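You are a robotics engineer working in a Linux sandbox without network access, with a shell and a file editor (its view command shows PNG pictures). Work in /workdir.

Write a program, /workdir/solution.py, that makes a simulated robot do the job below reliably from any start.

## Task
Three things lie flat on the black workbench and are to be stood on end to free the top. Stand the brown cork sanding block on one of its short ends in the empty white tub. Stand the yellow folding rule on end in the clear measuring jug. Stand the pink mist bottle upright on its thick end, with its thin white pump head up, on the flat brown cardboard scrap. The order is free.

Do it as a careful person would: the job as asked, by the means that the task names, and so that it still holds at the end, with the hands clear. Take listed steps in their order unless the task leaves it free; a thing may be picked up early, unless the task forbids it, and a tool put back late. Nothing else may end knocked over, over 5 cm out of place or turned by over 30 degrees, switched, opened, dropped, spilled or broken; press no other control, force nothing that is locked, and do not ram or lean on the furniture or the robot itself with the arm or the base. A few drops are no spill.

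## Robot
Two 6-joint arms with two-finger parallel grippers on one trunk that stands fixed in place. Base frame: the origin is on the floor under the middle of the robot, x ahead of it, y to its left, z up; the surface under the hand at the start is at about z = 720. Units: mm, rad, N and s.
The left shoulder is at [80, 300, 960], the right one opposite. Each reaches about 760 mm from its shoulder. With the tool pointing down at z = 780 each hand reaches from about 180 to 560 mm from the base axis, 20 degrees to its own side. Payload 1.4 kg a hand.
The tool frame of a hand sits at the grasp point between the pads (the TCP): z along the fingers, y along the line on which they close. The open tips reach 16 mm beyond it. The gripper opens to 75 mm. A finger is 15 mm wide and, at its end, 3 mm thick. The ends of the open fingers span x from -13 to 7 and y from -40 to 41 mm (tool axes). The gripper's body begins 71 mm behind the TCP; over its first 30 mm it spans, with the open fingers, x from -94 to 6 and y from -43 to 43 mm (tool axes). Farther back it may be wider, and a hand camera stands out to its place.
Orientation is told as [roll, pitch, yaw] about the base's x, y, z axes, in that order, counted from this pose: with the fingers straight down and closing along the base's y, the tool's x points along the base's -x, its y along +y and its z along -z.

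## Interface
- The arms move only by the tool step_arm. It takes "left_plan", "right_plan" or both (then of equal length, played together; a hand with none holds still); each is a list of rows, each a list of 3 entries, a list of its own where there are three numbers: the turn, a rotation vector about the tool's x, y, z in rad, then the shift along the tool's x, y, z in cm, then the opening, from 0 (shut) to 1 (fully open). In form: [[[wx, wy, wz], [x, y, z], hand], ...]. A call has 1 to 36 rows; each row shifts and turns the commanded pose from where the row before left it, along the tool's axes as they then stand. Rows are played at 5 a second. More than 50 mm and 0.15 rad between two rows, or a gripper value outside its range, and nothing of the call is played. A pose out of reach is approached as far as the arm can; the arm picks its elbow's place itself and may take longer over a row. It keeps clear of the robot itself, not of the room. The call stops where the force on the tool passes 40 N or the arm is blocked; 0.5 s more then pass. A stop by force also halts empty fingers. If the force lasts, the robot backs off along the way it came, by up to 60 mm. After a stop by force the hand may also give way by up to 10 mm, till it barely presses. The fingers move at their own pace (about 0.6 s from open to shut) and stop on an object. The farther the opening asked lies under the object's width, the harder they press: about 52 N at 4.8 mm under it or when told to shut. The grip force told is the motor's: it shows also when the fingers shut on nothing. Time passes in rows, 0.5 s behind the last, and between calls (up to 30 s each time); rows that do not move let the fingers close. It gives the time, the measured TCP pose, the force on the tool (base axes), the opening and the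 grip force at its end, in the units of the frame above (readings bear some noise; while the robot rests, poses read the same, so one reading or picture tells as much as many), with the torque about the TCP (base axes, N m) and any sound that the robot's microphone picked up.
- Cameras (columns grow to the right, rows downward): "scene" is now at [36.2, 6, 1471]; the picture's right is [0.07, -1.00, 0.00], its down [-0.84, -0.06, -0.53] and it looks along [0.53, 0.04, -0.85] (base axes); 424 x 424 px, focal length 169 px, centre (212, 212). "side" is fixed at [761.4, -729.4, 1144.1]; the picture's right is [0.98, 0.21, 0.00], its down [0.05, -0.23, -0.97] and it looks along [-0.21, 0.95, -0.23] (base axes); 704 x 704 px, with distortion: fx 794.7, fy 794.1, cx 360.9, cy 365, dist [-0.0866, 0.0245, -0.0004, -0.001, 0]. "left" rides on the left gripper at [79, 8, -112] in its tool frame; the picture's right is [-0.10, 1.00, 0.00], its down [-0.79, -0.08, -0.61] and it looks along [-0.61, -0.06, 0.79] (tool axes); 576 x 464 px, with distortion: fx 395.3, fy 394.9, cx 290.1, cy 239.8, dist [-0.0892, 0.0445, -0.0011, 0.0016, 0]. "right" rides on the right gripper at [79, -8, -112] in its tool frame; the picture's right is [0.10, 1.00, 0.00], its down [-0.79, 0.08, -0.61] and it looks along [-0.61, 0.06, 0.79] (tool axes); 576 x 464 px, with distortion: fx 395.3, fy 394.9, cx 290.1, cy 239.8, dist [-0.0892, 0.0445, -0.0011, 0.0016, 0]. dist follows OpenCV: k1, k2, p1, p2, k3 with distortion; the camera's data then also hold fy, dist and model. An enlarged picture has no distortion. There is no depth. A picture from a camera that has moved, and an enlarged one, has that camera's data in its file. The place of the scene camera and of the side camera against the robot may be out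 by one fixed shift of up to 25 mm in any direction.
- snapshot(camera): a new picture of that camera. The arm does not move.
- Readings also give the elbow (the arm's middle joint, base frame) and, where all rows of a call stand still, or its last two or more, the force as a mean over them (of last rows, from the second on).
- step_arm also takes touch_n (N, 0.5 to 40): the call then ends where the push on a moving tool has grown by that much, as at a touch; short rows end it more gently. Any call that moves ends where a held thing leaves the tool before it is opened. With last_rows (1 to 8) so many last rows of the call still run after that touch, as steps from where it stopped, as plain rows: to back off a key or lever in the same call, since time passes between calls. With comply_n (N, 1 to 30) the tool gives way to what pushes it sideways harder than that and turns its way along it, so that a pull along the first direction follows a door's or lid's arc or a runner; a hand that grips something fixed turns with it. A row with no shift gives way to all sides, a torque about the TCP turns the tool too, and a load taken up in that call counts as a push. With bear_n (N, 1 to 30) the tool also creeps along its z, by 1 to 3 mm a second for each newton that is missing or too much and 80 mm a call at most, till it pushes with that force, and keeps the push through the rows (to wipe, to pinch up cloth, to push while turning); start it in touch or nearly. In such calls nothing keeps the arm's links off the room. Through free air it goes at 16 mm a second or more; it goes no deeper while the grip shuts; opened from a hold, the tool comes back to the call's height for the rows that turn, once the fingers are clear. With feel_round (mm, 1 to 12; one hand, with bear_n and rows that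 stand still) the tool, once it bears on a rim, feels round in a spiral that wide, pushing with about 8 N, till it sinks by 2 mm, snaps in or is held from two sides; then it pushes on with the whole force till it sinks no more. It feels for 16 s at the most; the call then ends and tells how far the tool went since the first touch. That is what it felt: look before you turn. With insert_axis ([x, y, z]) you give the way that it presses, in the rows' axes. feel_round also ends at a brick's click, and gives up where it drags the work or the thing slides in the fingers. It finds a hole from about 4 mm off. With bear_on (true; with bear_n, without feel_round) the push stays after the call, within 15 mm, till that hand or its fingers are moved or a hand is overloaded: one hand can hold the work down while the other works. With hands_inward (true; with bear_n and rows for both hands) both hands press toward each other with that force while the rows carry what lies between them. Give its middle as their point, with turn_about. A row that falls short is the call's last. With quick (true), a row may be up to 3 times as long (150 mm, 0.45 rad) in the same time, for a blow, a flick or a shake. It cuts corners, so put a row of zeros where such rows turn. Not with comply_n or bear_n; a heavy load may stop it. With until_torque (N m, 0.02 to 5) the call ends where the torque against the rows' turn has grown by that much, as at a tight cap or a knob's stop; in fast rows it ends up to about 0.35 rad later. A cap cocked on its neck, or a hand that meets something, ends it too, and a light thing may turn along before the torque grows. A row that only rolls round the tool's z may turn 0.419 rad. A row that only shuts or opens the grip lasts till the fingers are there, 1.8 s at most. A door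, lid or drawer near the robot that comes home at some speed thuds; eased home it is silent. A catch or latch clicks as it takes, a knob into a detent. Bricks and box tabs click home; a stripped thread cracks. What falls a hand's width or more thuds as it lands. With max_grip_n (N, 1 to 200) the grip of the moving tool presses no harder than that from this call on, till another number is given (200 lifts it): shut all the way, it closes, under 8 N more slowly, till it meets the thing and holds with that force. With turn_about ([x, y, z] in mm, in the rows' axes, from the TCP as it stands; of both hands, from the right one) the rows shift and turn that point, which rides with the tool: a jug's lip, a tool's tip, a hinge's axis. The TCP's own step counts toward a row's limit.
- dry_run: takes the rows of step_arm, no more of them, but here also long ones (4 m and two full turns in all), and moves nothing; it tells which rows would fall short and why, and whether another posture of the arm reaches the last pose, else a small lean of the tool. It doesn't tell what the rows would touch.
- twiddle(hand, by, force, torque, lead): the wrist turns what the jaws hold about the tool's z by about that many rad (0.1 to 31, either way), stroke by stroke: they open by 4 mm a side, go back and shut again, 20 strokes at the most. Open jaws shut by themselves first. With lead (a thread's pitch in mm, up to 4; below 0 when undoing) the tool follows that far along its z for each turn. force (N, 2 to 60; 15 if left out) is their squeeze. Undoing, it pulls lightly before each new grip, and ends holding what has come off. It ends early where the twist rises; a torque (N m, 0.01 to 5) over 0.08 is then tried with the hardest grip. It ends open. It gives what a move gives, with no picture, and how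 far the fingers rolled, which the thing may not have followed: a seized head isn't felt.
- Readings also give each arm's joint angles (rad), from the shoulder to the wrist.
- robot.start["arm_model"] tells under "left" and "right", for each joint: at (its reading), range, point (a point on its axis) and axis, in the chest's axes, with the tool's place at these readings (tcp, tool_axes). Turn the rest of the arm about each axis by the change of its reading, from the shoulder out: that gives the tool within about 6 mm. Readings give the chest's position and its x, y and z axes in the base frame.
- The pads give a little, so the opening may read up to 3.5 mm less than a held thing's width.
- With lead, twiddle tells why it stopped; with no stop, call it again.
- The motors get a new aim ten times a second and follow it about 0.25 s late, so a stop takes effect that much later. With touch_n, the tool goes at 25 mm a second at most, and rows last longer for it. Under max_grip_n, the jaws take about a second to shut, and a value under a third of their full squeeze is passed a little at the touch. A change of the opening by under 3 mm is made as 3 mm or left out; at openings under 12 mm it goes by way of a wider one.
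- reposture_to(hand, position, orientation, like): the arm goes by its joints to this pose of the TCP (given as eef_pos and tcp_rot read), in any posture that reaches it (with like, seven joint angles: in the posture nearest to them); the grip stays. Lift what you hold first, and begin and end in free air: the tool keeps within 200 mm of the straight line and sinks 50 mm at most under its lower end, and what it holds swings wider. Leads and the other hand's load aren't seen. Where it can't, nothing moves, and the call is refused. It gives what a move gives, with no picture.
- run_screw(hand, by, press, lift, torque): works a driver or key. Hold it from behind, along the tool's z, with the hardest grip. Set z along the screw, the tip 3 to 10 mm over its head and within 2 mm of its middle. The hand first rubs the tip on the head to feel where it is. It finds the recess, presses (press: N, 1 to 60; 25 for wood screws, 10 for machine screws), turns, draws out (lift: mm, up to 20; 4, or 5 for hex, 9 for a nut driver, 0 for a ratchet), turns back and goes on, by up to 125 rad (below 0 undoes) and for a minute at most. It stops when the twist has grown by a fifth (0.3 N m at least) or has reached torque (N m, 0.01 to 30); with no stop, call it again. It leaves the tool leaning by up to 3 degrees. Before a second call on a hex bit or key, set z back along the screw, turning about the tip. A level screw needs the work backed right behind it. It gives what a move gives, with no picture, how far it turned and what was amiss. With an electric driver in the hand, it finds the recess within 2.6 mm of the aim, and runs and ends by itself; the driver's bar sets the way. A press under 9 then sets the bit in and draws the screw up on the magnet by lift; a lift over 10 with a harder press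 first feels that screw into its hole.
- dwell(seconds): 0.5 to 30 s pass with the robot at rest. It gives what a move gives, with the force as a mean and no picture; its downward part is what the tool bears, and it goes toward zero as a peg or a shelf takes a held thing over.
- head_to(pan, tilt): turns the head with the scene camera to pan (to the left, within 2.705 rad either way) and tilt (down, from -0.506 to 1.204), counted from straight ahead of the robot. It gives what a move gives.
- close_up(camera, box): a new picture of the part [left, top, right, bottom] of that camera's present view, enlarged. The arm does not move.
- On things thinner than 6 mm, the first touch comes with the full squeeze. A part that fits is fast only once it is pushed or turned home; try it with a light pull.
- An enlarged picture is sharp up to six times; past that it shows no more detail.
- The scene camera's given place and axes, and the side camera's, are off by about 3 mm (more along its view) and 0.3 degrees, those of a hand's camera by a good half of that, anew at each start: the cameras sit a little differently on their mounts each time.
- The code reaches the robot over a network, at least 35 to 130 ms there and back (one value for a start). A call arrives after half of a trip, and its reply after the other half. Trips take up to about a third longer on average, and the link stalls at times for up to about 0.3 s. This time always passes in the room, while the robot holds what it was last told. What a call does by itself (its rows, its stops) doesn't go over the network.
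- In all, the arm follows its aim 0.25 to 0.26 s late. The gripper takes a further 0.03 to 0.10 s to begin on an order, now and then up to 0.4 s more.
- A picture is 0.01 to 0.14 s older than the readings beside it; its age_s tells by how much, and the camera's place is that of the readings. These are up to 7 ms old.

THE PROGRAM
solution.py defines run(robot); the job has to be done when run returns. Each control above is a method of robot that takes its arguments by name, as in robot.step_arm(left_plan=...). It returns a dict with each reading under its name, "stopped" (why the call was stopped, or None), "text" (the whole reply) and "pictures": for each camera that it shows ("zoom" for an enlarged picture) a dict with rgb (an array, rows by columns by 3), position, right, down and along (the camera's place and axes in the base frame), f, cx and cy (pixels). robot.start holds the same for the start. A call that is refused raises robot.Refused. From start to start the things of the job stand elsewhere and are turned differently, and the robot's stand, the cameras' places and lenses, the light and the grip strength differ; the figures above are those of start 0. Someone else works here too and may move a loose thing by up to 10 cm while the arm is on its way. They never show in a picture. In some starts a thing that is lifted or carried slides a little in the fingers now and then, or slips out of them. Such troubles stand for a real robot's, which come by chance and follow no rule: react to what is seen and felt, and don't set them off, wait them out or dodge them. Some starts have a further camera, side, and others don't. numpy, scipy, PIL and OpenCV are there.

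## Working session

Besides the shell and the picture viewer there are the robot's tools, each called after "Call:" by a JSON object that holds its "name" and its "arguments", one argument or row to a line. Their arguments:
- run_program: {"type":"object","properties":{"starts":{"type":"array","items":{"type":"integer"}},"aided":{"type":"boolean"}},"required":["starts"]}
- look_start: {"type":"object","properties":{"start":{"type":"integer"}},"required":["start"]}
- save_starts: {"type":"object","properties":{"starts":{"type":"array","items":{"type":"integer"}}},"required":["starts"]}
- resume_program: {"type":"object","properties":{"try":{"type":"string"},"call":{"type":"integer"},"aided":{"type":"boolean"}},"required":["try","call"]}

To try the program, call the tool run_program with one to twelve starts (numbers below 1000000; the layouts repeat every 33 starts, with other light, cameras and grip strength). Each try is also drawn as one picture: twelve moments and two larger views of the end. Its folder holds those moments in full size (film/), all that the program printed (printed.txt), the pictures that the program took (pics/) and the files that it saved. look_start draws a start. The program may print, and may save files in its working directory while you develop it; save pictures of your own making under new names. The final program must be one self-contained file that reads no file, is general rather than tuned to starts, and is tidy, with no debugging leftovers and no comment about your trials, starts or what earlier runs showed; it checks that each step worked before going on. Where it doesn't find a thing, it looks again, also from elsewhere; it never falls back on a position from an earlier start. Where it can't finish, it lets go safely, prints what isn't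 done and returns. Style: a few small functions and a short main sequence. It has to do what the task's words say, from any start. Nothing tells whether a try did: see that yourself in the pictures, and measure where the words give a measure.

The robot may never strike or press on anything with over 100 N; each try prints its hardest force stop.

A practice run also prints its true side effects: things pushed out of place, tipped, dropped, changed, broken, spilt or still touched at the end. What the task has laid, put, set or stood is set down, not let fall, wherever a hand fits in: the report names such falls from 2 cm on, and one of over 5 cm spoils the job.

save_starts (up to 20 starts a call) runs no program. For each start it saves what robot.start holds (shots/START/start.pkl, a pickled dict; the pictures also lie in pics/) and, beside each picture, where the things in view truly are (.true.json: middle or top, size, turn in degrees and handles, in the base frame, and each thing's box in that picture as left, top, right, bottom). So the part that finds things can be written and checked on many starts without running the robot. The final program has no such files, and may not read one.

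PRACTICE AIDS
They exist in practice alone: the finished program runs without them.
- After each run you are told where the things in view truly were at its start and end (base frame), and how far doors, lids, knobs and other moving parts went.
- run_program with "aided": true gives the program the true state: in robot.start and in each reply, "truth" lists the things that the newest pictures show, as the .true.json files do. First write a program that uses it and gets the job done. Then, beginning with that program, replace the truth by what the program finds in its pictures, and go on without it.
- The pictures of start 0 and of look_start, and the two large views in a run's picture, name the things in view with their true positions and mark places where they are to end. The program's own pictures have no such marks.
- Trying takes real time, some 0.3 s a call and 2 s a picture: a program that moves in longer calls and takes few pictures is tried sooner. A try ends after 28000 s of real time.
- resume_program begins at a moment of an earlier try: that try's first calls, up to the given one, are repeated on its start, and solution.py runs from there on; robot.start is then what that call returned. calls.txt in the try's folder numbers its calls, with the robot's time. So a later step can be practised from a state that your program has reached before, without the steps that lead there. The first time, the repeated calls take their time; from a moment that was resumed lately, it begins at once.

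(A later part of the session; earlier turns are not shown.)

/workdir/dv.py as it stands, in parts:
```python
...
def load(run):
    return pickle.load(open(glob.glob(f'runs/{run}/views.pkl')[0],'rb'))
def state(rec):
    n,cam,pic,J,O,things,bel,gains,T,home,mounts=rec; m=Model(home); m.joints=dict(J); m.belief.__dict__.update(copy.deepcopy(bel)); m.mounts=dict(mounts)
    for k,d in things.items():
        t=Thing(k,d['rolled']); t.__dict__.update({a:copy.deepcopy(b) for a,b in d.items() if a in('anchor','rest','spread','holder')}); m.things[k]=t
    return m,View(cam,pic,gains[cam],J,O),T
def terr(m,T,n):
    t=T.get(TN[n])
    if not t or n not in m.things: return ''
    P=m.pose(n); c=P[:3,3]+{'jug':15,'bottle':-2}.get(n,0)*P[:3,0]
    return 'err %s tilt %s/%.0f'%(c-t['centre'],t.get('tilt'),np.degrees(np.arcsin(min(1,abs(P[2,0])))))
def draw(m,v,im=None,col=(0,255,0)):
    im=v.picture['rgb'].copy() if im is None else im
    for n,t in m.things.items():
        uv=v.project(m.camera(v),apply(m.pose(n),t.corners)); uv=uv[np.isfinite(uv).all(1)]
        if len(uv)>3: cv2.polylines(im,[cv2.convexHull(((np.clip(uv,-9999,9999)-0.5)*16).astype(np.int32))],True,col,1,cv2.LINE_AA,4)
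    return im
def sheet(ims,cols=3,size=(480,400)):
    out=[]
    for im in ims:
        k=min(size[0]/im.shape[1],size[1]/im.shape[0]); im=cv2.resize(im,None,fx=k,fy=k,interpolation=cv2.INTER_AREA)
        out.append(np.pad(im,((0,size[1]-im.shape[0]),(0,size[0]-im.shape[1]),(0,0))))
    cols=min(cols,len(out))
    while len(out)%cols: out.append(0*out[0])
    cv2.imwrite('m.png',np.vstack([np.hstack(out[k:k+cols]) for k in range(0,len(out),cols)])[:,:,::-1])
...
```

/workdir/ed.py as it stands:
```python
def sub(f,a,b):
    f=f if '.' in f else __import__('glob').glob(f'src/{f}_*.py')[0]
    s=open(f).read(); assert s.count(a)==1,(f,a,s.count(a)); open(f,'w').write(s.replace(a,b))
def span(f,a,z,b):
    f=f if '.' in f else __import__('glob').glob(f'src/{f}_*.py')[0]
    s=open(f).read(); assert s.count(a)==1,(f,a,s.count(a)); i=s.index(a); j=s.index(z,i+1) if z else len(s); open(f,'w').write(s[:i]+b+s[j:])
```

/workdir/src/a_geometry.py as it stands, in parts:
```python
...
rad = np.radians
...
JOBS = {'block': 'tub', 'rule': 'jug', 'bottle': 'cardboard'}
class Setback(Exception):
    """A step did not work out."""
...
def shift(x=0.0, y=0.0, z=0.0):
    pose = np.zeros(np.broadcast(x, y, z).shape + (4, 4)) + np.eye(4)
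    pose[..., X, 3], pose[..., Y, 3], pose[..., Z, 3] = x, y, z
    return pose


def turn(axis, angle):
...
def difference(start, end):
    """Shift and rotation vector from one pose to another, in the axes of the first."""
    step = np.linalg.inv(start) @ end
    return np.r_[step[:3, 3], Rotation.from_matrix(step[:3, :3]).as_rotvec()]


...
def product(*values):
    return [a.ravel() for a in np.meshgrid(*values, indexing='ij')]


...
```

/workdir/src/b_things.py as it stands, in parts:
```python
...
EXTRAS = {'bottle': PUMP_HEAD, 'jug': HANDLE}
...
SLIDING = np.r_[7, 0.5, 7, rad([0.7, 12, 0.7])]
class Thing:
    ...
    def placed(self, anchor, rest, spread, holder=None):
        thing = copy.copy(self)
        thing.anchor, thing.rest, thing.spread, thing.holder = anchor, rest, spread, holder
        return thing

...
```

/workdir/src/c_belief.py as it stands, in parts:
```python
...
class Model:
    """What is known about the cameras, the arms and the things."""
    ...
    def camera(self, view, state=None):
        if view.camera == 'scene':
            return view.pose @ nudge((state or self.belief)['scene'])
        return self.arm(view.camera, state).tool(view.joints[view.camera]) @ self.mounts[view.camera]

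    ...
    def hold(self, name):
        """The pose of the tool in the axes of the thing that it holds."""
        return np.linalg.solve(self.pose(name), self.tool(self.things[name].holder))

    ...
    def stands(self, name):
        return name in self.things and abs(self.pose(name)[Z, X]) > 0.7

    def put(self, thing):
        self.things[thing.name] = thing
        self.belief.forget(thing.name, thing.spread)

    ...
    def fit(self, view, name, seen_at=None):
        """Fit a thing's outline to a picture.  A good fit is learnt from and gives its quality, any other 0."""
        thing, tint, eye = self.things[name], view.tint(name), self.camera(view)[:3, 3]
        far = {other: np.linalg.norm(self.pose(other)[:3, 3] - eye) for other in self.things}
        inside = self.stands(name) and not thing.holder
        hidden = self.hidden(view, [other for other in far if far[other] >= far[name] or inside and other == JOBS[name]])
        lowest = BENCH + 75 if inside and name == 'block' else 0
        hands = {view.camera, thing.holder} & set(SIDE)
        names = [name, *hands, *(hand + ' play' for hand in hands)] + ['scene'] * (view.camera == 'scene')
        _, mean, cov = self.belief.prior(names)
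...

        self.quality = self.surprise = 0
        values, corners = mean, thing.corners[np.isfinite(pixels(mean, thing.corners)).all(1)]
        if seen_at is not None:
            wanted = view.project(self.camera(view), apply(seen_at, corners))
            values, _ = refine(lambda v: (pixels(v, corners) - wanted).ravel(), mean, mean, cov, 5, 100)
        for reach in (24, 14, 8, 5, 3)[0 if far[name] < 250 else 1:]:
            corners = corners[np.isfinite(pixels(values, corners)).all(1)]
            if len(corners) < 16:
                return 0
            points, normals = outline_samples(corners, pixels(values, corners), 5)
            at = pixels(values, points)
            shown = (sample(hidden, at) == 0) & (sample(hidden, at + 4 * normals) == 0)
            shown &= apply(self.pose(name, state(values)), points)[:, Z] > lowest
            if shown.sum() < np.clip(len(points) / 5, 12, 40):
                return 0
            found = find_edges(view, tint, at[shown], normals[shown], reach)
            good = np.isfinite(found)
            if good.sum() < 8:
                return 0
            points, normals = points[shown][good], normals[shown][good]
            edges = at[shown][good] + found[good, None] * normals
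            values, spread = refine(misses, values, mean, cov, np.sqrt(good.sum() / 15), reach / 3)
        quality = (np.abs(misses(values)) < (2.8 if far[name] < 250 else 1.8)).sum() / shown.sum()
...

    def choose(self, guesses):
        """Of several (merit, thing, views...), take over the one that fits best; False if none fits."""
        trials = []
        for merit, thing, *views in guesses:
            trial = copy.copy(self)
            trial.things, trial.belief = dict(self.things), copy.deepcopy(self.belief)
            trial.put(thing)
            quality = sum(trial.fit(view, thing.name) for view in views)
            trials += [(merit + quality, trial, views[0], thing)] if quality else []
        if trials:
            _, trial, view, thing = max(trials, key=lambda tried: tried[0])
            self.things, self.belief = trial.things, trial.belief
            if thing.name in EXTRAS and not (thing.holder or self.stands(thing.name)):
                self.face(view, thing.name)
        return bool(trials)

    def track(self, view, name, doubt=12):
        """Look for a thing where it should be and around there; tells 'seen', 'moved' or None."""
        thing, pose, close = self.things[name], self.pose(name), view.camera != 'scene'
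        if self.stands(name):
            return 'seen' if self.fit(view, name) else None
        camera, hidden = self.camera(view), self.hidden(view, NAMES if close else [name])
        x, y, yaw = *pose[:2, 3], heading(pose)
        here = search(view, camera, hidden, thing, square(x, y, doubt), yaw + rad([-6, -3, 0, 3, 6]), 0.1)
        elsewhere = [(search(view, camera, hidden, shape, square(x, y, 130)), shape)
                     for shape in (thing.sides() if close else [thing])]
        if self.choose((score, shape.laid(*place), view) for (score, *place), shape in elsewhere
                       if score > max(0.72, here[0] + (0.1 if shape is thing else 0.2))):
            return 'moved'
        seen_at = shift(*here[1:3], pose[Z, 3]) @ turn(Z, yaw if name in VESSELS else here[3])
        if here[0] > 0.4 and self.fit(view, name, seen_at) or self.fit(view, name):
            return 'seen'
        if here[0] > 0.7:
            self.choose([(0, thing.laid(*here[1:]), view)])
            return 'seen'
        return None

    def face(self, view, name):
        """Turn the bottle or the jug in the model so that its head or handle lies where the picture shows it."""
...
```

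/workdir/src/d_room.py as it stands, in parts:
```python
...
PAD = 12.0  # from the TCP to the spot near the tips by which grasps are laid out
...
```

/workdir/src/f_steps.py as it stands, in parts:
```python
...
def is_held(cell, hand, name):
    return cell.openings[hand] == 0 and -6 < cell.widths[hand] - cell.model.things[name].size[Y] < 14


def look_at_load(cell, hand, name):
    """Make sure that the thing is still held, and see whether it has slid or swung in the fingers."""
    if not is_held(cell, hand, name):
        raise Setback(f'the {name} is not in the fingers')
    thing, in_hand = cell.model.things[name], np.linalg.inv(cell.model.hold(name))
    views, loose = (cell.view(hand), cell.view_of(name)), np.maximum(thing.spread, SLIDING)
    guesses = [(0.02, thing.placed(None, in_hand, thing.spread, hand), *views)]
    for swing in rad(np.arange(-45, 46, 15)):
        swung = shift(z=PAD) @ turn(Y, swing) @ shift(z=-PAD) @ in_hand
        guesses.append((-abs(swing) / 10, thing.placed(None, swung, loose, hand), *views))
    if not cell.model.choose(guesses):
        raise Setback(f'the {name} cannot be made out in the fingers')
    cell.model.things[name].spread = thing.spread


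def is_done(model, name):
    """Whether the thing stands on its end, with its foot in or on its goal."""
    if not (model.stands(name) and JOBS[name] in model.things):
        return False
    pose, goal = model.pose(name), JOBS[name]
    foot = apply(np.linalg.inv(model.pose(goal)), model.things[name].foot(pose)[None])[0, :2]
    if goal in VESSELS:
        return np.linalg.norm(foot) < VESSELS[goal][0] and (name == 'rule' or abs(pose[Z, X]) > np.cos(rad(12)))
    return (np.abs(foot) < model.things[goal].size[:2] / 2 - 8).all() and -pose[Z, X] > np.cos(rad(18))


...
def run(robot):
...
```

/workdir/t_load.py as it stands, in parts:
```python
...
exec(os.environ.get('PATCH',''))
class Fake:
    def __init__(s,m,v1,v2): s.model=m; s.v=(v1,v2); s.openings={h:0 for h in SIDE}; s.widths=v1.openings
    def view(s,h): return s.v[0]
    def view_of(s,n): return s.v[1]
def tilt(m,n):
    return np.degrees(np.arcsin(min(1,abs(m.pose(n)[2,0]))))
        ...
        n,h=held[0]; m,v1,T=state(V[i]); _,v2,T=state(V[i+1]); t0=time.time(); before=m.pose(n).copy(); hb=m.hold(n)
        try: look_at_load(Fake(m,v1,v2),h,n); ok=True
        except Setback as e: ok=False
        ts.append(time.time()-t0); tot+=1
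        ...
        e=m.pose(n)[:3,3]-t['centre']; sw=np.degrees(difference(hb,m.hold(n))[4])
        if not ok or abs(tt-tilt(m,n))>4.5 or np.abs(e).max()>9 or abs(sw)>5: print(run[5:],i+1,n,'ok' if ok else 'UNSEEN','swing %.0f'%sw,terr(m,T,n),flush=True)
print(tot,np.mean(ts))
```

```bash
cd /workdir && cat > t_load2.py <<'EOF'
from dv import *
import os
exec(os.environ.get('PATCH',''))
src=open('t_load.py').read(); exec(src[src.index('class Fake'):src.index('tot=0')])
fit=Model.fit
def f2(self,view,name,*a):
    r=fit(self,view,name,*a); 
    d=difference(np.linalg.inv(HB),np.linalg.inv(self.hold(name)))
    print('%s q%.2f s%.0f sw%.0f'%(view.camera[0],self.quality,self.surprise,np.degrees(difference(HB,self.hold(name))[4])),end=' ' if view.camera!='scene' else ' | '); return r
Model.fit=f2
ims=[]
for a in sys.argv[1:]:
    if '_' in a: V=load(a); run=a; continue
    i=int(a)-1; (n,h),=[(n,d['holder']) for n,d in V[i][5].items() if d['holder']]
    m,v1,T=state(V[i]); _,v2,T=state(V[i+1]); HB=m.hold(n); print(run,a,terr(m,T,n)); im=draw(m,v1,col=(255,0,0))
    look_at_load(Fake(m,v1,v2),h,n); print('\n  ->',terr(m,T,n)); ims.append(draw(m,v1,im))
sheet(ims)
EOF
python t_load2.py 017_start117 29 017_start116 23 015_start30 23 019_start129 44 019_start137 113 019_start145 66
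```

```text
017_start117 29 err [0.9 1.4 2.9] tilt 2/0
r q0.91 s0 sw-0 s q0.00 s0 sw-0 | r q0.67 s12 sw19 s q0.00 s0 sw19 | r q0.71 s7 sw18 s q0.00 s0 sw18 | r q0.90 s2 sw-0 s q0.00 s0 sw-0 | r q0.91 s0 sw-0 s q0.00 s0 sw-0 | r q0.70 s1 sw-15 s q0.89 s2 sw-15 | r q0.28 s7 sw-30 s q0.00 s0 sw-30 | r q0.55 s4 sw-45 s q0.00 s0 sw-45 | 
  -> err [-0.1  0.7 -7.8] tilt 2/15
017_start116 23 err [ 4.6 -1.2 20.2] tilt 3/3
l q0.60 s12 sw-8 s q0.00 s0 sw-8 | l q0.68 s17 sw7 s q0.00 s0 sw7 | l q0.44 s11 sw30 s q0.00 s0 sw30 | l q0.46 s8 sw15 s q0.00 s0 sw15 | l q0.39 s5 sw-0 s q0.00 s0 sw-0 | l q0.61 s3 sw-7 s q0.00 s0 sw-7 | l q0.39 s1 sw-30 s q0.00 s0 sw-30 | l q0.49 s5 sw-45 s q0.00 s0 sw-45 | 
  -> err [ 6.1 -1.3  6.5] tilt 3/5
015_start30 23 err [ 9.8 -3.6 33.4] tilt 23/3
l q0.28 s15 sw0 s q0.53 s20 sw0 | l q0.67 s2 sw36 s q0.68 s1 sw36 | l q0.67 s2 sw36 s q0.68 s1 sw37 | l q0.61 s5 sw32 s q0.65 s2 sw32 | l q0.35 s11 sw0 s q0.97 s14 sw-27 | l q0.14 s6 sw-15 s q1.00 s11 sw-27 | l q0.35 s35 sw-30 s q0.00 s0 sw-30 | l q0.17 s8 sw-45 s q0.00 s0 sw-45 | 
  -> err [-5.2 -0.2 40.7] tilt 23/40
019_start129 44 err [-29.8  -2.   -3.4] tilt 129/83
r q0.54 s17 sw-0 s q0.00 s0 sw-0 | r q0.60 s4 sw47 s q0.00 s0 sw47 | r q0.74 s14 sw42 s q0.00 s0 sw42 | r q0.75 s21 sw41 s q0.00 s0 sw41 | r q0.57 s26 sw-0 s q0.00 s0 sw-0 | r q0.50 s5 sw-15 s q0.00 s0 sw-15 | r q0.48 s38 sw-30 s q0.00 s0 sw-30 | r q0.33 s39 sw-45 s q0.00 s0 sw-45 | 
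  -> err [8.7 0.8 6.9] tilt 129/41
019_start137 113 err [-7.  -3.2  9.5] tilt 10/90
r q0.85 s15 sw2 s q0.00 s0 sw2 | r q0.83 s10 sw10 s q0.00 s0 sw10 | r q0.81 s4 sw10 s q0.00 s0 sw10 | r q0.83 s2 sw9 s q0.00 s0 sw9 | r q0.70 s2 sw8 s q0.00 s0 sw8 | r q0.83 s6 sw7 s q0.00 s0 sw7 | r q0.82 s13 sw6 s q0.00 s0 sw6 | r q0.40 s23 sw-45 s q0.00 s0 sw-45 | 
  -> err [-4.4  1.6  5.4] tilt 10/82
019_start145 66 err [-0.5 -4.6  6.6] tilt 6/0
l q0.95 s0 sw1 s q0.00 s0 sw1 | l q0.92 s8 sw11 s q0.00 s0 sw11 | l q0.94 s3 sw8 s q0.00 s0 sw8 | l q0.95 s1 sw6 s q0.00 s0 sw6 | l q0.93 s0 sw4 s q0.00 s0 sw4 | l q0.95 s2 sw3 s q0.00 s0 sw3 | l q0.99 s6 sw-0 s q0.00 s0 sw-0 | l q0.00 s0 sw-45 s q0.00 s0 sw-45 | 
  -> err [ 0.2 -4.9  5.3] tilt 6/1
```

View /workdir/m.png

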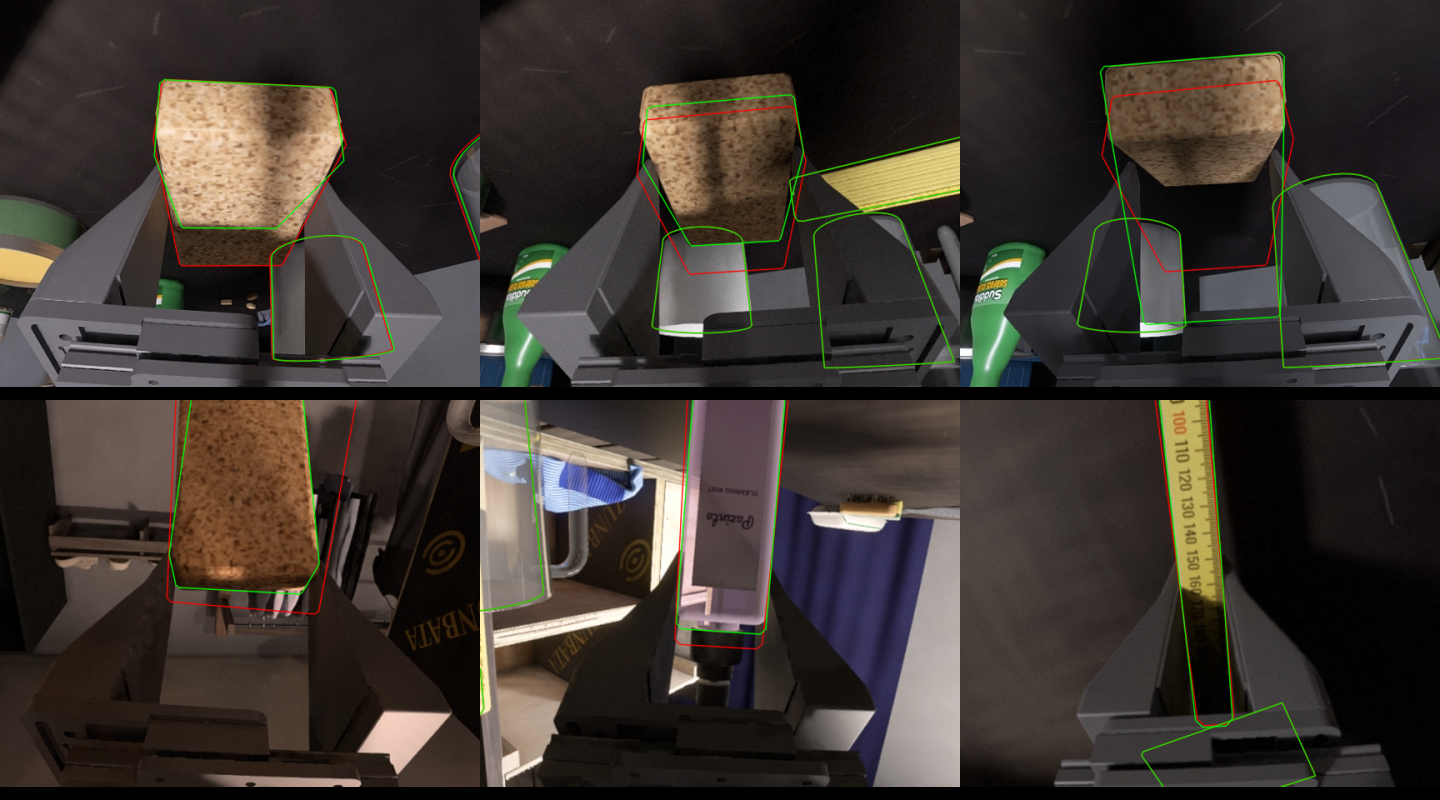

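```bash
cd /workdir && python - <<'EOF'
from ed import *
sub('c','''        """Fit a thing's outline to a picture.  A good fit is learnt from and gives its quality, any other 0."""''',
'''        """Fit a thing's outline to a picture: a good fit is learnt from and gives its quality, a bad one 0.

        Gives None where too little of the thing is in view.
        """''')
sub('c','''            if len(corners) < 16:
                return 0''','''            if len(corners) < 16:
                return None''')
sub('c','''            if shown.sum() < np.clip(len(points) / 5, 12, 40):
                return 0''','''            if shown.sum() < np.clip(len(points) / 5, 12, 40):
                return None''')
span('c','    def choose(self','    def track(','''    def choose(self, guesses):
        """Of several (merit, thing, views...), take over the best; gives its quality in its first view, or 0."""
        trials = []
        for merit, thing, *views in guesses:
            trial = copy.copy(self)
            trial.things, trial.belief = dict(self.things), copy.deepcopy(self.belief)
            trial.put(thing)
            if quality := trial.fit(views[0], thing.name):
                others = [trial.fit(view, thing.name) for view in views[1:]]
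                merit += quality + sum(0.9 if other is None else max(other, 0.6) for other in others)
                trials.append((merit, quality, trial, views[0], thing))
        if not trials:
            return 0
        _, quality, trial, view, thing = max(trials, key=lambda tried: tried[0])
        self.things, self.belief = trial.things, trial.belief
        if thing.name in EXTRAS and not (thing.holder or self.stands(thing.name)):
            self.face(view, thing.name)
        return quality

''')
span('f','def look_at_load(','def is_done(','''def look_at_load(cell, hand, name):
    """Make sure that the thing is still held, and see whether it has slid or swung in the fingers."""
    if not is_held(cell, hand, name):
        raise Setback(f'the {name} is not in the fingers')
    model, thing, hold = cell.model, cell.model.things[name], cell.model.hold(name)
    views, loose = (cell.view(hand), cell.view_of(name)), np.maximum(thing.spread, SLIDING)
    guesses = [(0.03, thing.placed(None, np.linalg.inv(hold), thing.spread, hand), *views)]
    for swing, slide in zip(*product(rad(np.arange(-30, 31, 15)), [0, 9])):
        slid = shift(z=PAD + slide) @ turn(Y, swing) @ shift(z=-PAD) @ np.linalg.inv(hold)
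        guesses.append((-abs(swing) / 10, thing.placed(None, slid, loose, hand), *views))
    quality = model.choose(guesses)
    model.things[name].spread = thing.spread
    change = difference(hold @ shift(z=PAD), model.hold(name) @ shift(z=PAD))
    return quality, change


''')
sub('t_load.py','''        try: look_at_load(Fake(m,v1,v2),h,n); ok=True
        except Setback as e: ok=False''','''        try: q,ch=look_at_load(Fake(m,v1,v2),h,n); ok=q>0.8; Q.append((n,q))
        except Setback as e: ok=False; q=-1; ch=np.zeros(6)''')
sub('t_load.py','tot=0;','tot=0; Q=[];')
sub('t_load.py',"if not ok or abs(tt-tilt(m,n))>4.5 or np.abs(e).max()>9 or abs(sw)>5: print(run[5:],i+1,n,'ok' if ok else 'UNSEEN',","if not ok or (abs(tt-tilt(m,n))>4.5 and not(n=='rule' and tt>9 and tt<30)) or np.abs(e).max()>9 or abs(sw)>5 or np.linalg.norm(ch[:3])>5: print(run[5:],i+1,n,'q%.2f'%q,ch[:3],")
sub('t_load.py',"print(tot,np.mean(ts))","print(tot,np.mean(ts))\nfor n in JOBS: print(n,np.percentile([q for k,q in Q if k==n],[5,10,25,50])*100)")
EOF
(OMP_NUM_THREADS=1 python t_load.py 014 015 016 > p1.txt 2>&1 &); OMP_NUM_THREADS=1 timeout 570 python t_load.py 017 019 > p2.txt 2>&1; cat p1.txt p2.txt
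```

```text
014_start18 62 rule q0.99 [ 0.4  0.2 -7.9] swing 4 err [ 2.6  1.3 -0.8] tilt 23/4
014_start22 29 block q0.80 [ 1.1 -0.6  1. ] swing -1 err [-0.3  0.3  0.6] tilt 2/0
014_start30 60 rule q1.00 [-10.6  -0.5  -2.3] swing -0 err [ 3.3 -0.7  0. ] tilt 0/0
014_start30 132 bottle q0.93 [-0.5  0.4 -6. ] swing 6 err [ 2.5 -1.4  2.3] tilt 7/83
015_start107 25 block q0.99 [-1.1  0.4 -3.6] swing 10 err [-0.   1.2 -0.2] tilt 11/11
015_start107 60 rule q0.98 [-3.3 -0.   1. ] swing 6 err [ 1.7 -0.  -1. ] tilt 102/78
015_start107 64 rule q0.98 [-4.2  0.4 -4.4] swing -0 err [ 6.   0.3 -4.1] tilt 98/82
015_start108 86 rule q0.98 [-0.9  0.1 -1.4] swing 6 err [-0.9 -3.7  2.3] tilt 102/78
015_start13 62 rule q0.98 [-4.  -0.2 -3. ] swing -1 err [-1.   1.4 -0.1] tilt 4/0
015_start18 44 block q0.98 [ 1.3  0.1 -4.2] swing 22 err [-1.7  0.8  1.9] tilt 25/25
015_start30 23 block q0.64 [-4.7  1.1  6.1] swing 37 err [-5.2 -0.2 40.7] tilt 23/40
015_start30 25 block q0.86 [ 1.5 -2.5 -7.2] swing 1 err [-0.2 -0.8  3.3] tilt 1/0
015_start30 40 block q0.98 [ 0.3 -0.2 -1.6] swing 9 err [ 6.6 -2.  -0. ] tilt 98/82
016_start110 99 bottle q0.76 [-0.6 -0.1  0.7] swing -0 err [-1.2  0.2  5.1] tilt 1/89
017_start114 57 rule q0.97 [-6.5  0.2 -3.3] swing -1 err [ 3.8  0.4 -3. ] tilt 87/87
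017_start115 60 rule q0.91 [-2.7  0.1 -4.3] swing -2 err [ 1.2 -0.1 -1.6] tilt 3/1
017_start116 23 block q0.64 [ -1.1  -0.7 -10.5] swing -7 err [ 6.8 -1.5  6. ] tilt 3/4
017_start116 66 rule q0.97 [-0.9  0.  10.2] swing 1 err [-2.   0.4  9. ] tilt 2/1
017_start116 82 rule q0.98 [-9.5 -0.1 -0.9] swing -2 err [ 5.5 -0.2 -0.9] tilt 95/85
017_start117 60 rule q0.95 [-2.3  0.1 -1.1] swing 5 err [ 0.5 -3.2  1.2] tilt 8/7
017_start118 29 block q0.75 [-1.  -1.  -1.6] swing -1 err [ 0.4  1.2 -0.9] tilt 3/1
017_start119 85 rule q0.97 [-5.3 -0.  -3.2] swing 3 err [ 2.5 -1.7  3.5] tilt 101/81
017_start120 89 bottle q0.93 [ 0.1 -0.1  0.4] swing 0 err [-9.1  6.  10.5] tilt 2/89
019_start129 44 block q0.63 [-6.1  0.9 -8.6] swing 41 err [8.5 0.5 6.5] tilt 129/42
019_start129 48 block q0.61 [-6.2  0.9 -8.9] swing 41 err [8.8 1.4 7.8] tilt 129/42
019_start129 52 block q0.61 [-6.3  0.8 -9. ] swing 41 err [8.9 1.9 7.8] tilt 129/42
019_start129 65 block q0.97 [-5.7 -0.1 -1.9] swing 1 err [ 3.8 -0.5 -0.8] tilt 98/83
019_start137 23 block q0.95 [-0.2 -0.2 -6.9] swing 30 err [-0.5 -1.2 -1.3] tilt 29/29
019_start137 59 rule q0.97 [-1.   0.3 -0.2] swing -6 err [-1.5 -2.1  1.3] tilt 7/6
019_start137 113 bottle q0.79 [-1.7 -0.6 -4. ] swing 7 err [-4.1  2.3  5.4] tilt 10/83
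019_start138 56 rule q0.97 [-4.1  0.3 -4.1] swing -1 err [ 4.2 -1.2 -1.8] tilt 96/84
019_start145 46 block q0.99 [0.2 0.2 0. ] swing -1 err [ 4.7  7.8 10.8] tilt 94/83
019_start145 66 rule q0.94 [ 0.2 -0.  -0.1] swing 1 err [ 0.2 -4.9  5.3] tilt 6/1
019_start178 71 rule q0.98 [ 2.3  0.3 -0.3] swing 1 err [1.5 2.2 1.3] tilt 172/2
019_start178 89 rule q0.97 [-8.4  0.3 -5.4] swing 4 err [ 6.5  1.2 -3.9] tilt 78/78
173 1.9491166668820243
block [69.2 88.1 93.6 97.6]
rule [94.6 94.9 96.1 97.5]
bottle [89.3 89.8 91.3 92.7]
```

```bash
cd /workdir && ls && wc -l src/*.py && cat src/f_steps.py
```

```text
an.py
ba.py
ba_005_start23.pkl
ba_005_start4.pkl
base.py
build.sh
debug.py
ds.py
dv.py
e1.py
e2.py
ed.py
err.pkl
err.py
fit0.py
fr.py
grip.py
inject.py
kin.py
layouts.png
lg.py
m.png
mw.py
old
p1.txt
p2.txt
pics
plot.py
probe_err.py
reach.py
runs
sag.pkl
shots
solution.py
src
start0
t1.py
t_13.py
t_20.py
t_bot.py
t_cb.py
t_col.py
t_edge.py
t_err.py
t_err2.py
t_find.py
t_fing.py
t_fing2.py
t_fr.py
t_fr2.py
t_fr3.py
t_fr4.py
t_fr5.py
t_fric.py
t_hand.py
t_hov.py
t_jug.py
t_ld.py
t_load.py
t_load2.py
t_map.py
t_move.py
t_mv.py
t_plan.py
t_reg.py
t_sag.py
t_sag2.py
t_sag3.py
t_slip.py
t_syn.py
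tab.py
vv.py
  152 src/a_geometry.py
  235 src/b_things.py
  228 src/c_belief.py
  210 src/d_room.py
  128 src/e_cell.py
  291 src/f_steps.py
 1244 total
# ---------------------------------------------------------------- looking

def track_all(model, views):
    """Follow up the things that rest on the bench; tells for each 'seen', 'moved' or None."""
    news = {}
    for name in [name for name, thing in model.things.items() if not (thing.holder or model.stands(name))]:
        centre = model.pose(name)[None, :3, 3]
        off_centre = [np.abs(view.project(model.camera(view), centre) - view.shape[0] / 2).max() for view in views]
        for index in np.argsort(off_centre):
            news[name] = news.get(name) or model.track(views[index], name)
    return news


def lying_guesses(model, views, name):
    """Where on the bench the thing may lie: on either long side, flat or propped up."""
    for view in views:
        for thing in Thing(name).sides():
            score, *place = search(view, model.camera(view), model.hidden(view), thing, WORK_AREA)
            if score > 0.7:
                yield score - 1 - 0.15 * thing.rolled, thing.laid(*place), view
            if score > 0.55 and name in JOBS:
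                yield score - 1.2 - 0.15 * thing.rolled, thing.laid(*place, TUMBLED), view


def standing_guesses(model, view, name):
    """The ways to stand or lean at the goal that best cover the thing's colour in a picture."""
    thing, goal, random = Thing(name), JOBS[name], np.random.default_rng(0)
    x, y, roll, pitch, yaw = random.uniform(-1, 1, (5, 20000))
    reach, lean = {'block': (25, 0.4), 'rule': (40, 0.5), 'bottle': (70, 0)}[name]
    poses = (shift(*model.pose(goal)[:2, 3], FLOOR) @ shift(reach * x, reach * y) @ turn(X, lean * roll)
             @ turn(Y, lean * pitch) @ turn(Z, yaw * np.pi / 2 + np.pi) @ turn(Y, np.pi / 2) @ shift(-thing.size[X] / 2))
    points = 0.9 * thing.corners[thing.corners[:, X] < (0 if name == 'block' else np.inf)]
    cover = np.nan_to_num(sample(view.likeness(name), view.project(model.camera(view), apply(poses, points)))).mean(1)
    return [(0, thing.stood(poses[best]), view) for best in np.argsort(-cover)[:6] if cover[best] > 0.5]


def find(cell, views, name):
    """Search the bench and the thing's goal for a thing that is not where it was."""
    model, goal = cell.model, JOBS.get(name)
    model.things.pop(name, None)
    guesses = list(lying_guesses(model, views, name))
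    if goal in model.things:
        view = cell.view('scene', model.pose(goal)[:3, 3] + np.stack(product([-110, 110], [-110, 110], [-20, 130]), -1))
        guesses += standing_guesses(model, view, name)
    return model.choose(guesses)


def survey(cell):
    """With the arms out of the way, see where all the things are and map the clutter."""
    model = cell.model
    for hand in SIDE:
        attempt(cell.park, hand)
    views = cell.bench_views()
    news = track_all(model, views)
    for name in NAMES:
        if not (news.get(name) or model.stands(name) and model.fit(cell.view_of(name), name)):
            find(cell, views, name)
    model.clutter = map_clutter(model, views)


def centre_camera(cell, hand):
    """Learn from the shut fingers where the hand's camera sits across the tool."""
    mount = cell.model.mounts[hand]
    cell.grip(hand, 0)
    cell.model.mounts[hand] = shift(y=-find_slit(cell.view(hand), mount)) @ mount
    cell.grip(hand, FULL_OPENING)


def look_around(cell, hand):
    """Look over the bench with a hand: that shows the arm's joint offsets, and things that the head misses."""
    model, doubt = cell.model, 45
    for posture in LOOKOUTS:
        cell.travel(hand, mirrored(hand, posture))
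        view, news = cell.view(hand), track_all(model, cell.bench_views())
        for name in sorted(filter(news.get, news), key=lambda name: np.linalg.norm(model.pose(name) - view.pose)):
            if model.track(view, name, doubt) == 'seen':
                doubt = 20
        for name in NAMES:
            if name not in model.things:
                find(cell, [view], name)
    cell.park(hand)


def is_held(cell, hand, name):
    return cell.openings[hand] == 0 and -6 < cell.widths[hand] - cell.model.things[name].size[Y] < 14


def look_at_load(cell, hand, name):
    """Make sure that the thing is still held, and see whether it has slid or swung in the fingers."""
    if not is_held(cell, hand, name):
        raise Setback(f'the {name} is not in the fingers')
    model, thing, hold = cell.model, cell.model.things[name], cell.model.hold(name)
    views, loose = (cell.view(hand), cell.view_of(name)), np.maximum(thing.spread, SLIDING)
    guesses = [(0.03, thing.placed(None, np.linalg.inv(hold), thing.spread, hand), *views)]
    for swing, slide in zip(*product(rad(np.arange(-30, 31, 15)), [0, 9])):
        slid = shift(z=PAD + slide) @ turn(Y, swing) @ shift(z=-PAD) @ np.linalg.inv(hold)
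        guesses.append((-abs(swing) / 10, thing.placed(None, slid, loose, hand), *views))
    quality = model.choose(guesses)
    model.things[name].spread = thing.spread
    change = difference(hold @ shift(z=PAD), model.hold(name) @ shift(z=PAD))
    return quality, change


def is_done(model, name):
    """Whether the thing stands on its end, with its foot in or on its goal."""
    if not (model.stands(name) and JOBS[name] in model.things):
        return False
    pose, goal = model.pose(name), JOBS[name]
    foot = apply(np.linalg.inv(model.pose(goal)), model.things[name].foot(pose)[None])[0, :2]
    if goal in VESSELS:
        return np.linalg.norm(foot) < VESSELS[goal][0] and (name == 'rule' or abs(pose[Z, X]) > np.cos(rad(12)))
    return (np.abs(foot) < model.things[goal].size[:2] / 2 - 8).all() and -pose[Z, X] > np.cos(rad(18))


# ---------------------------------------------------------------- handling

def approach(cell, name):
    """Bring a hand above the thing, starting over whenever something has been moved meanwhile."""
    model = cell.model
    for _ in range(4):
        plan = plan_pick(model, name)
        for hand in set(SIDE) - {plan.hand}:
            cell.park(hand)
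        cell.grip(plan.hand, opening_for(model.things[name]))
        cell.travel(plan.hand, model.arm(plan.hand).solve(model.pose(name) @ plan.hold @ shift(z=-BACK_OFF)) + RAISE)
        view = cell.view(plan.hand)
        news = [*track_all(model, cell.bench_views()).values(), model.track(view, name)]
        if 'moved' not in news and pick_cost(model, plan.hand, name, model.pose(name) @ plan.hold[None])[0] < np.inf:
            return plan
    raise Setback(f'the hand found no place above the {name}')


def straddle(cell, name, plan):
    """Lower the open fingers on either side of the thing, lining them up before they pass its top."""
    model, hand = cell.model, plan.hand

    def go(back):
        return cell.glide(hand, model.pose(name) @ plan.hold @ shift(z=-back))

    go(BACK_OFF)
    if model.track(cell.view(hand), name) != 'seen':
        raise Setback(f'the {name} is not under the hand')
    for back in (38, 35, 32, 30):
        if abs(go(back)[Y]) < 1.2:
            break
    for back in (22, 12, 0):
        if go(back)[Z] > 6:
            raise Setback(f'the fingers do not get down beside the {name}')
    view = cell.view(hand)
    if not model.fit(view, name) and model.track(view, name) == 'moved':
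        raise Setback(f'the {name} has been moved')


def pick(cell, name, plan):
    model, hand = cell.model, plan.hand
    straddle(cell, name, plan)
    cell.grip(hand, 0)
    cell.picked_at[hand] = model.tool(hand)
    model.take_up(name, hand, cell.widths[hand], IN_HAND if plan.direct else ASKEW)
    lifted = model.arm(hand).solve(shift(z=25) @ model.tool(hand))
    cell.follow(hand, [lifted, lifted + RAISE / 2], 14)
    look_at_load(cell, hand, name)


def carry(cell, hand, name, ways):
    """Bring the held thing above its place; gives the tool poses that lead down from there."""
    model = cell.model
    for attempt in range(5):
        (tools,), (cost,) = ways(model.hold(name)[None])
        away = np.abs(model.arm(hand).solve(tools[:, 0]) - model.joints[hand]).max(1)
        best = (cost + (3 * np.minimum(away, 0.2) if attempt else 0)).argmin()
        if cost[best] == np.inf:
            break
        if attempt and np.linalg.norm(difference(model.tool(hand), tools[best, 0]) * [1, 1, 1, 200, 200, 200]) < 18:
            return tools[best]
        cell.travel(hand, model.arm(hand).solve(tools[best, 0]))
        look_at_load(cell, hand, name)
        track_all(model, cell.bench_views())
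    raise Setback(f'there is no way to set the {name} down')


def descend(cell, hand, way):
    """Go down a way, and beyond it, in steps until the soft arm is held up."""
    model, end, heights = cell.model, way[-1, Z, 3], [np.inf, np.inf]
    way = np.array([*way, shift(z=-28) @ way[-1]])
    levels, joints = way[::-1, Z, 3] - end, model.arm(hand).solve(way[::-1])
    for level in [*np.linspace(levels[-1], 12, int(levels[-1] / 16) + 1), *range(8, -28, -4)]:
        target = [np.interp(level, levels, column) for column in joints.T]
        cell.follow(hand, [target], 14, learn=0.5 * (12 < level < levels[-1]))
        heights.append(model.tool(hand)[Z, 3] - end)
        if heights[-1] - level > (5 if heights[-3] - heights[-1] < 3.5 else 16):
            break
    cell.ease_off(hand)


def set_down(cell, hand, name, ways):
    """Carry the thing to its place and lower it till it rests there; go up again if the place has changed."""
    model = cell.model
    for _ in range(3):
        way = carry(cell, hand, name, ways)
        descend(cell, hand, way)
        if model.height(name) < 18 and track_all(model, cell.bench_views()).get(JOBS[name]) != 'moved':
            return
        cell.glide(hand, *(tool for tool in way[:0:-1] if tool[Z, 3] > model.tool(hand)[Z, 3]), way[0])
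    raise Setback(f'the {name} does not come to rest')


def back_away(cell, hand):
    back = cell.model.arm(hand).solve(cell.model.tool(hand) @ shift(z=np.array([-20, -BACK_OFF])))
    cell.follow(hand, [*back, back[-1] + RAISE], 18)


def let_lie(cell, hand, name):
    thing, pose = cell.model.things[name], cell.model.pose(name)
    cell.model.put(thing.laid(*pose[:2, 3], heading(pose)))
    cell.grip(hand, opening_for(thing))
    back_away(cell, hand)


def stand(cell, hand, name):
    model = cell.model
    set_down(cell, hand, name, lambda holds: ways_to_stand(model, hand, name, holds))
    model.put(model.things[name].stood(model.pose(name)))
    cell.grip(hand, opening_for(model.things[name]))
    cell.glide(hand, withdrawn(model.tool(hand)), stride=10)


def lay(cell, hand, name):
    spots = handy_spots(cell.model, name, direct_grasps(cell.model, name))
    set_down(cell, hand, name, lambda holds: ways_to_lay(cell.model, hand, name, holds, spots))
    let_lie(cell, hand, name)


def put_back(cell, hand, name):
    """Return the held thing to where it was picked up or, if that way is barred, lower it where it is."""
    model, end = cell.model, cell.picked_at[hand]
    if not attempt(cell.travel, hand, model.arm(hand).solve(shift(z=50) @ end)):
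        end = shift(z=-model.height(name)) @ model.tool(hand)
    descend(cell, hand, np.array([shift(z=1) @ model.tool(hand), end]))
    let_lie(cell, hand, name)


def free_hand(cell, hand):
    """After a setback: put back what the hand still holds, or draw it away from whatever it is at."""
    model = cell.model
    for name in held_by(model, hand):
        if is_held(cell, hand, name):
            return put_back(cell, hand, name)
        del model.things[name]
    if model.tool(hand)[Z, 3] < BENCH + 130:
        cell.grip(hand, max(cell.openings[hand], 30))
        back_away(cell, hand)
    cell.grip(hand, FULL_OPENING)


def advance(cell, name):
    """Pick the thing up and either stand it at its goal or lay it somewhere handier."""
    plan = approach(cell, name)
    pick(cell, name, plan)
    (stand if plan.direct else lay)(cell, plan.hand, name)


def take_stock(cell, thorough=False):
    """Survey the bench, and look for whatever is missing from elsewhere."""
    survey(cell)
    for hand in SIDE:
        if thorough or len(cell.model.things) < len(NAMES):
            attempt(look_around, cell, hand)


def run(robot):
    cell = Cell(robot)
    model, tries = cell.model, dict.fromkeys(JOBS, 0)
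    for hand in SIDE:
        attempt(centre_camera, cell, hand)
        attempt(cell.follow, hand, [READY, mirrored(hand, PARKED)])
    take_stock(cell, thorough=True)
    while open_jobs := [name for name in JOBS if not is_done(model, name) and tries[name] < 10]:
        name = min(open_jobs, key=lambda name: tries[name] // 5)
        tries[name] += 1
        if not (name in model.things and JOBS[name] in model.things):
            tries[name] += 4
        elif not attempt(advance, cell, name):
            for hand in SIDE:
                any(attempt(free_hand, cell, hand) for _ in range(6))
            if any(held_by(model, hand) for hand in SIDE):
                break
        take_stock(cell)
    for name in JOBS:
        if not is_done(model, name):
            print(f'Not done: the {name} does not stand at the {JOBS[name]}.')
```

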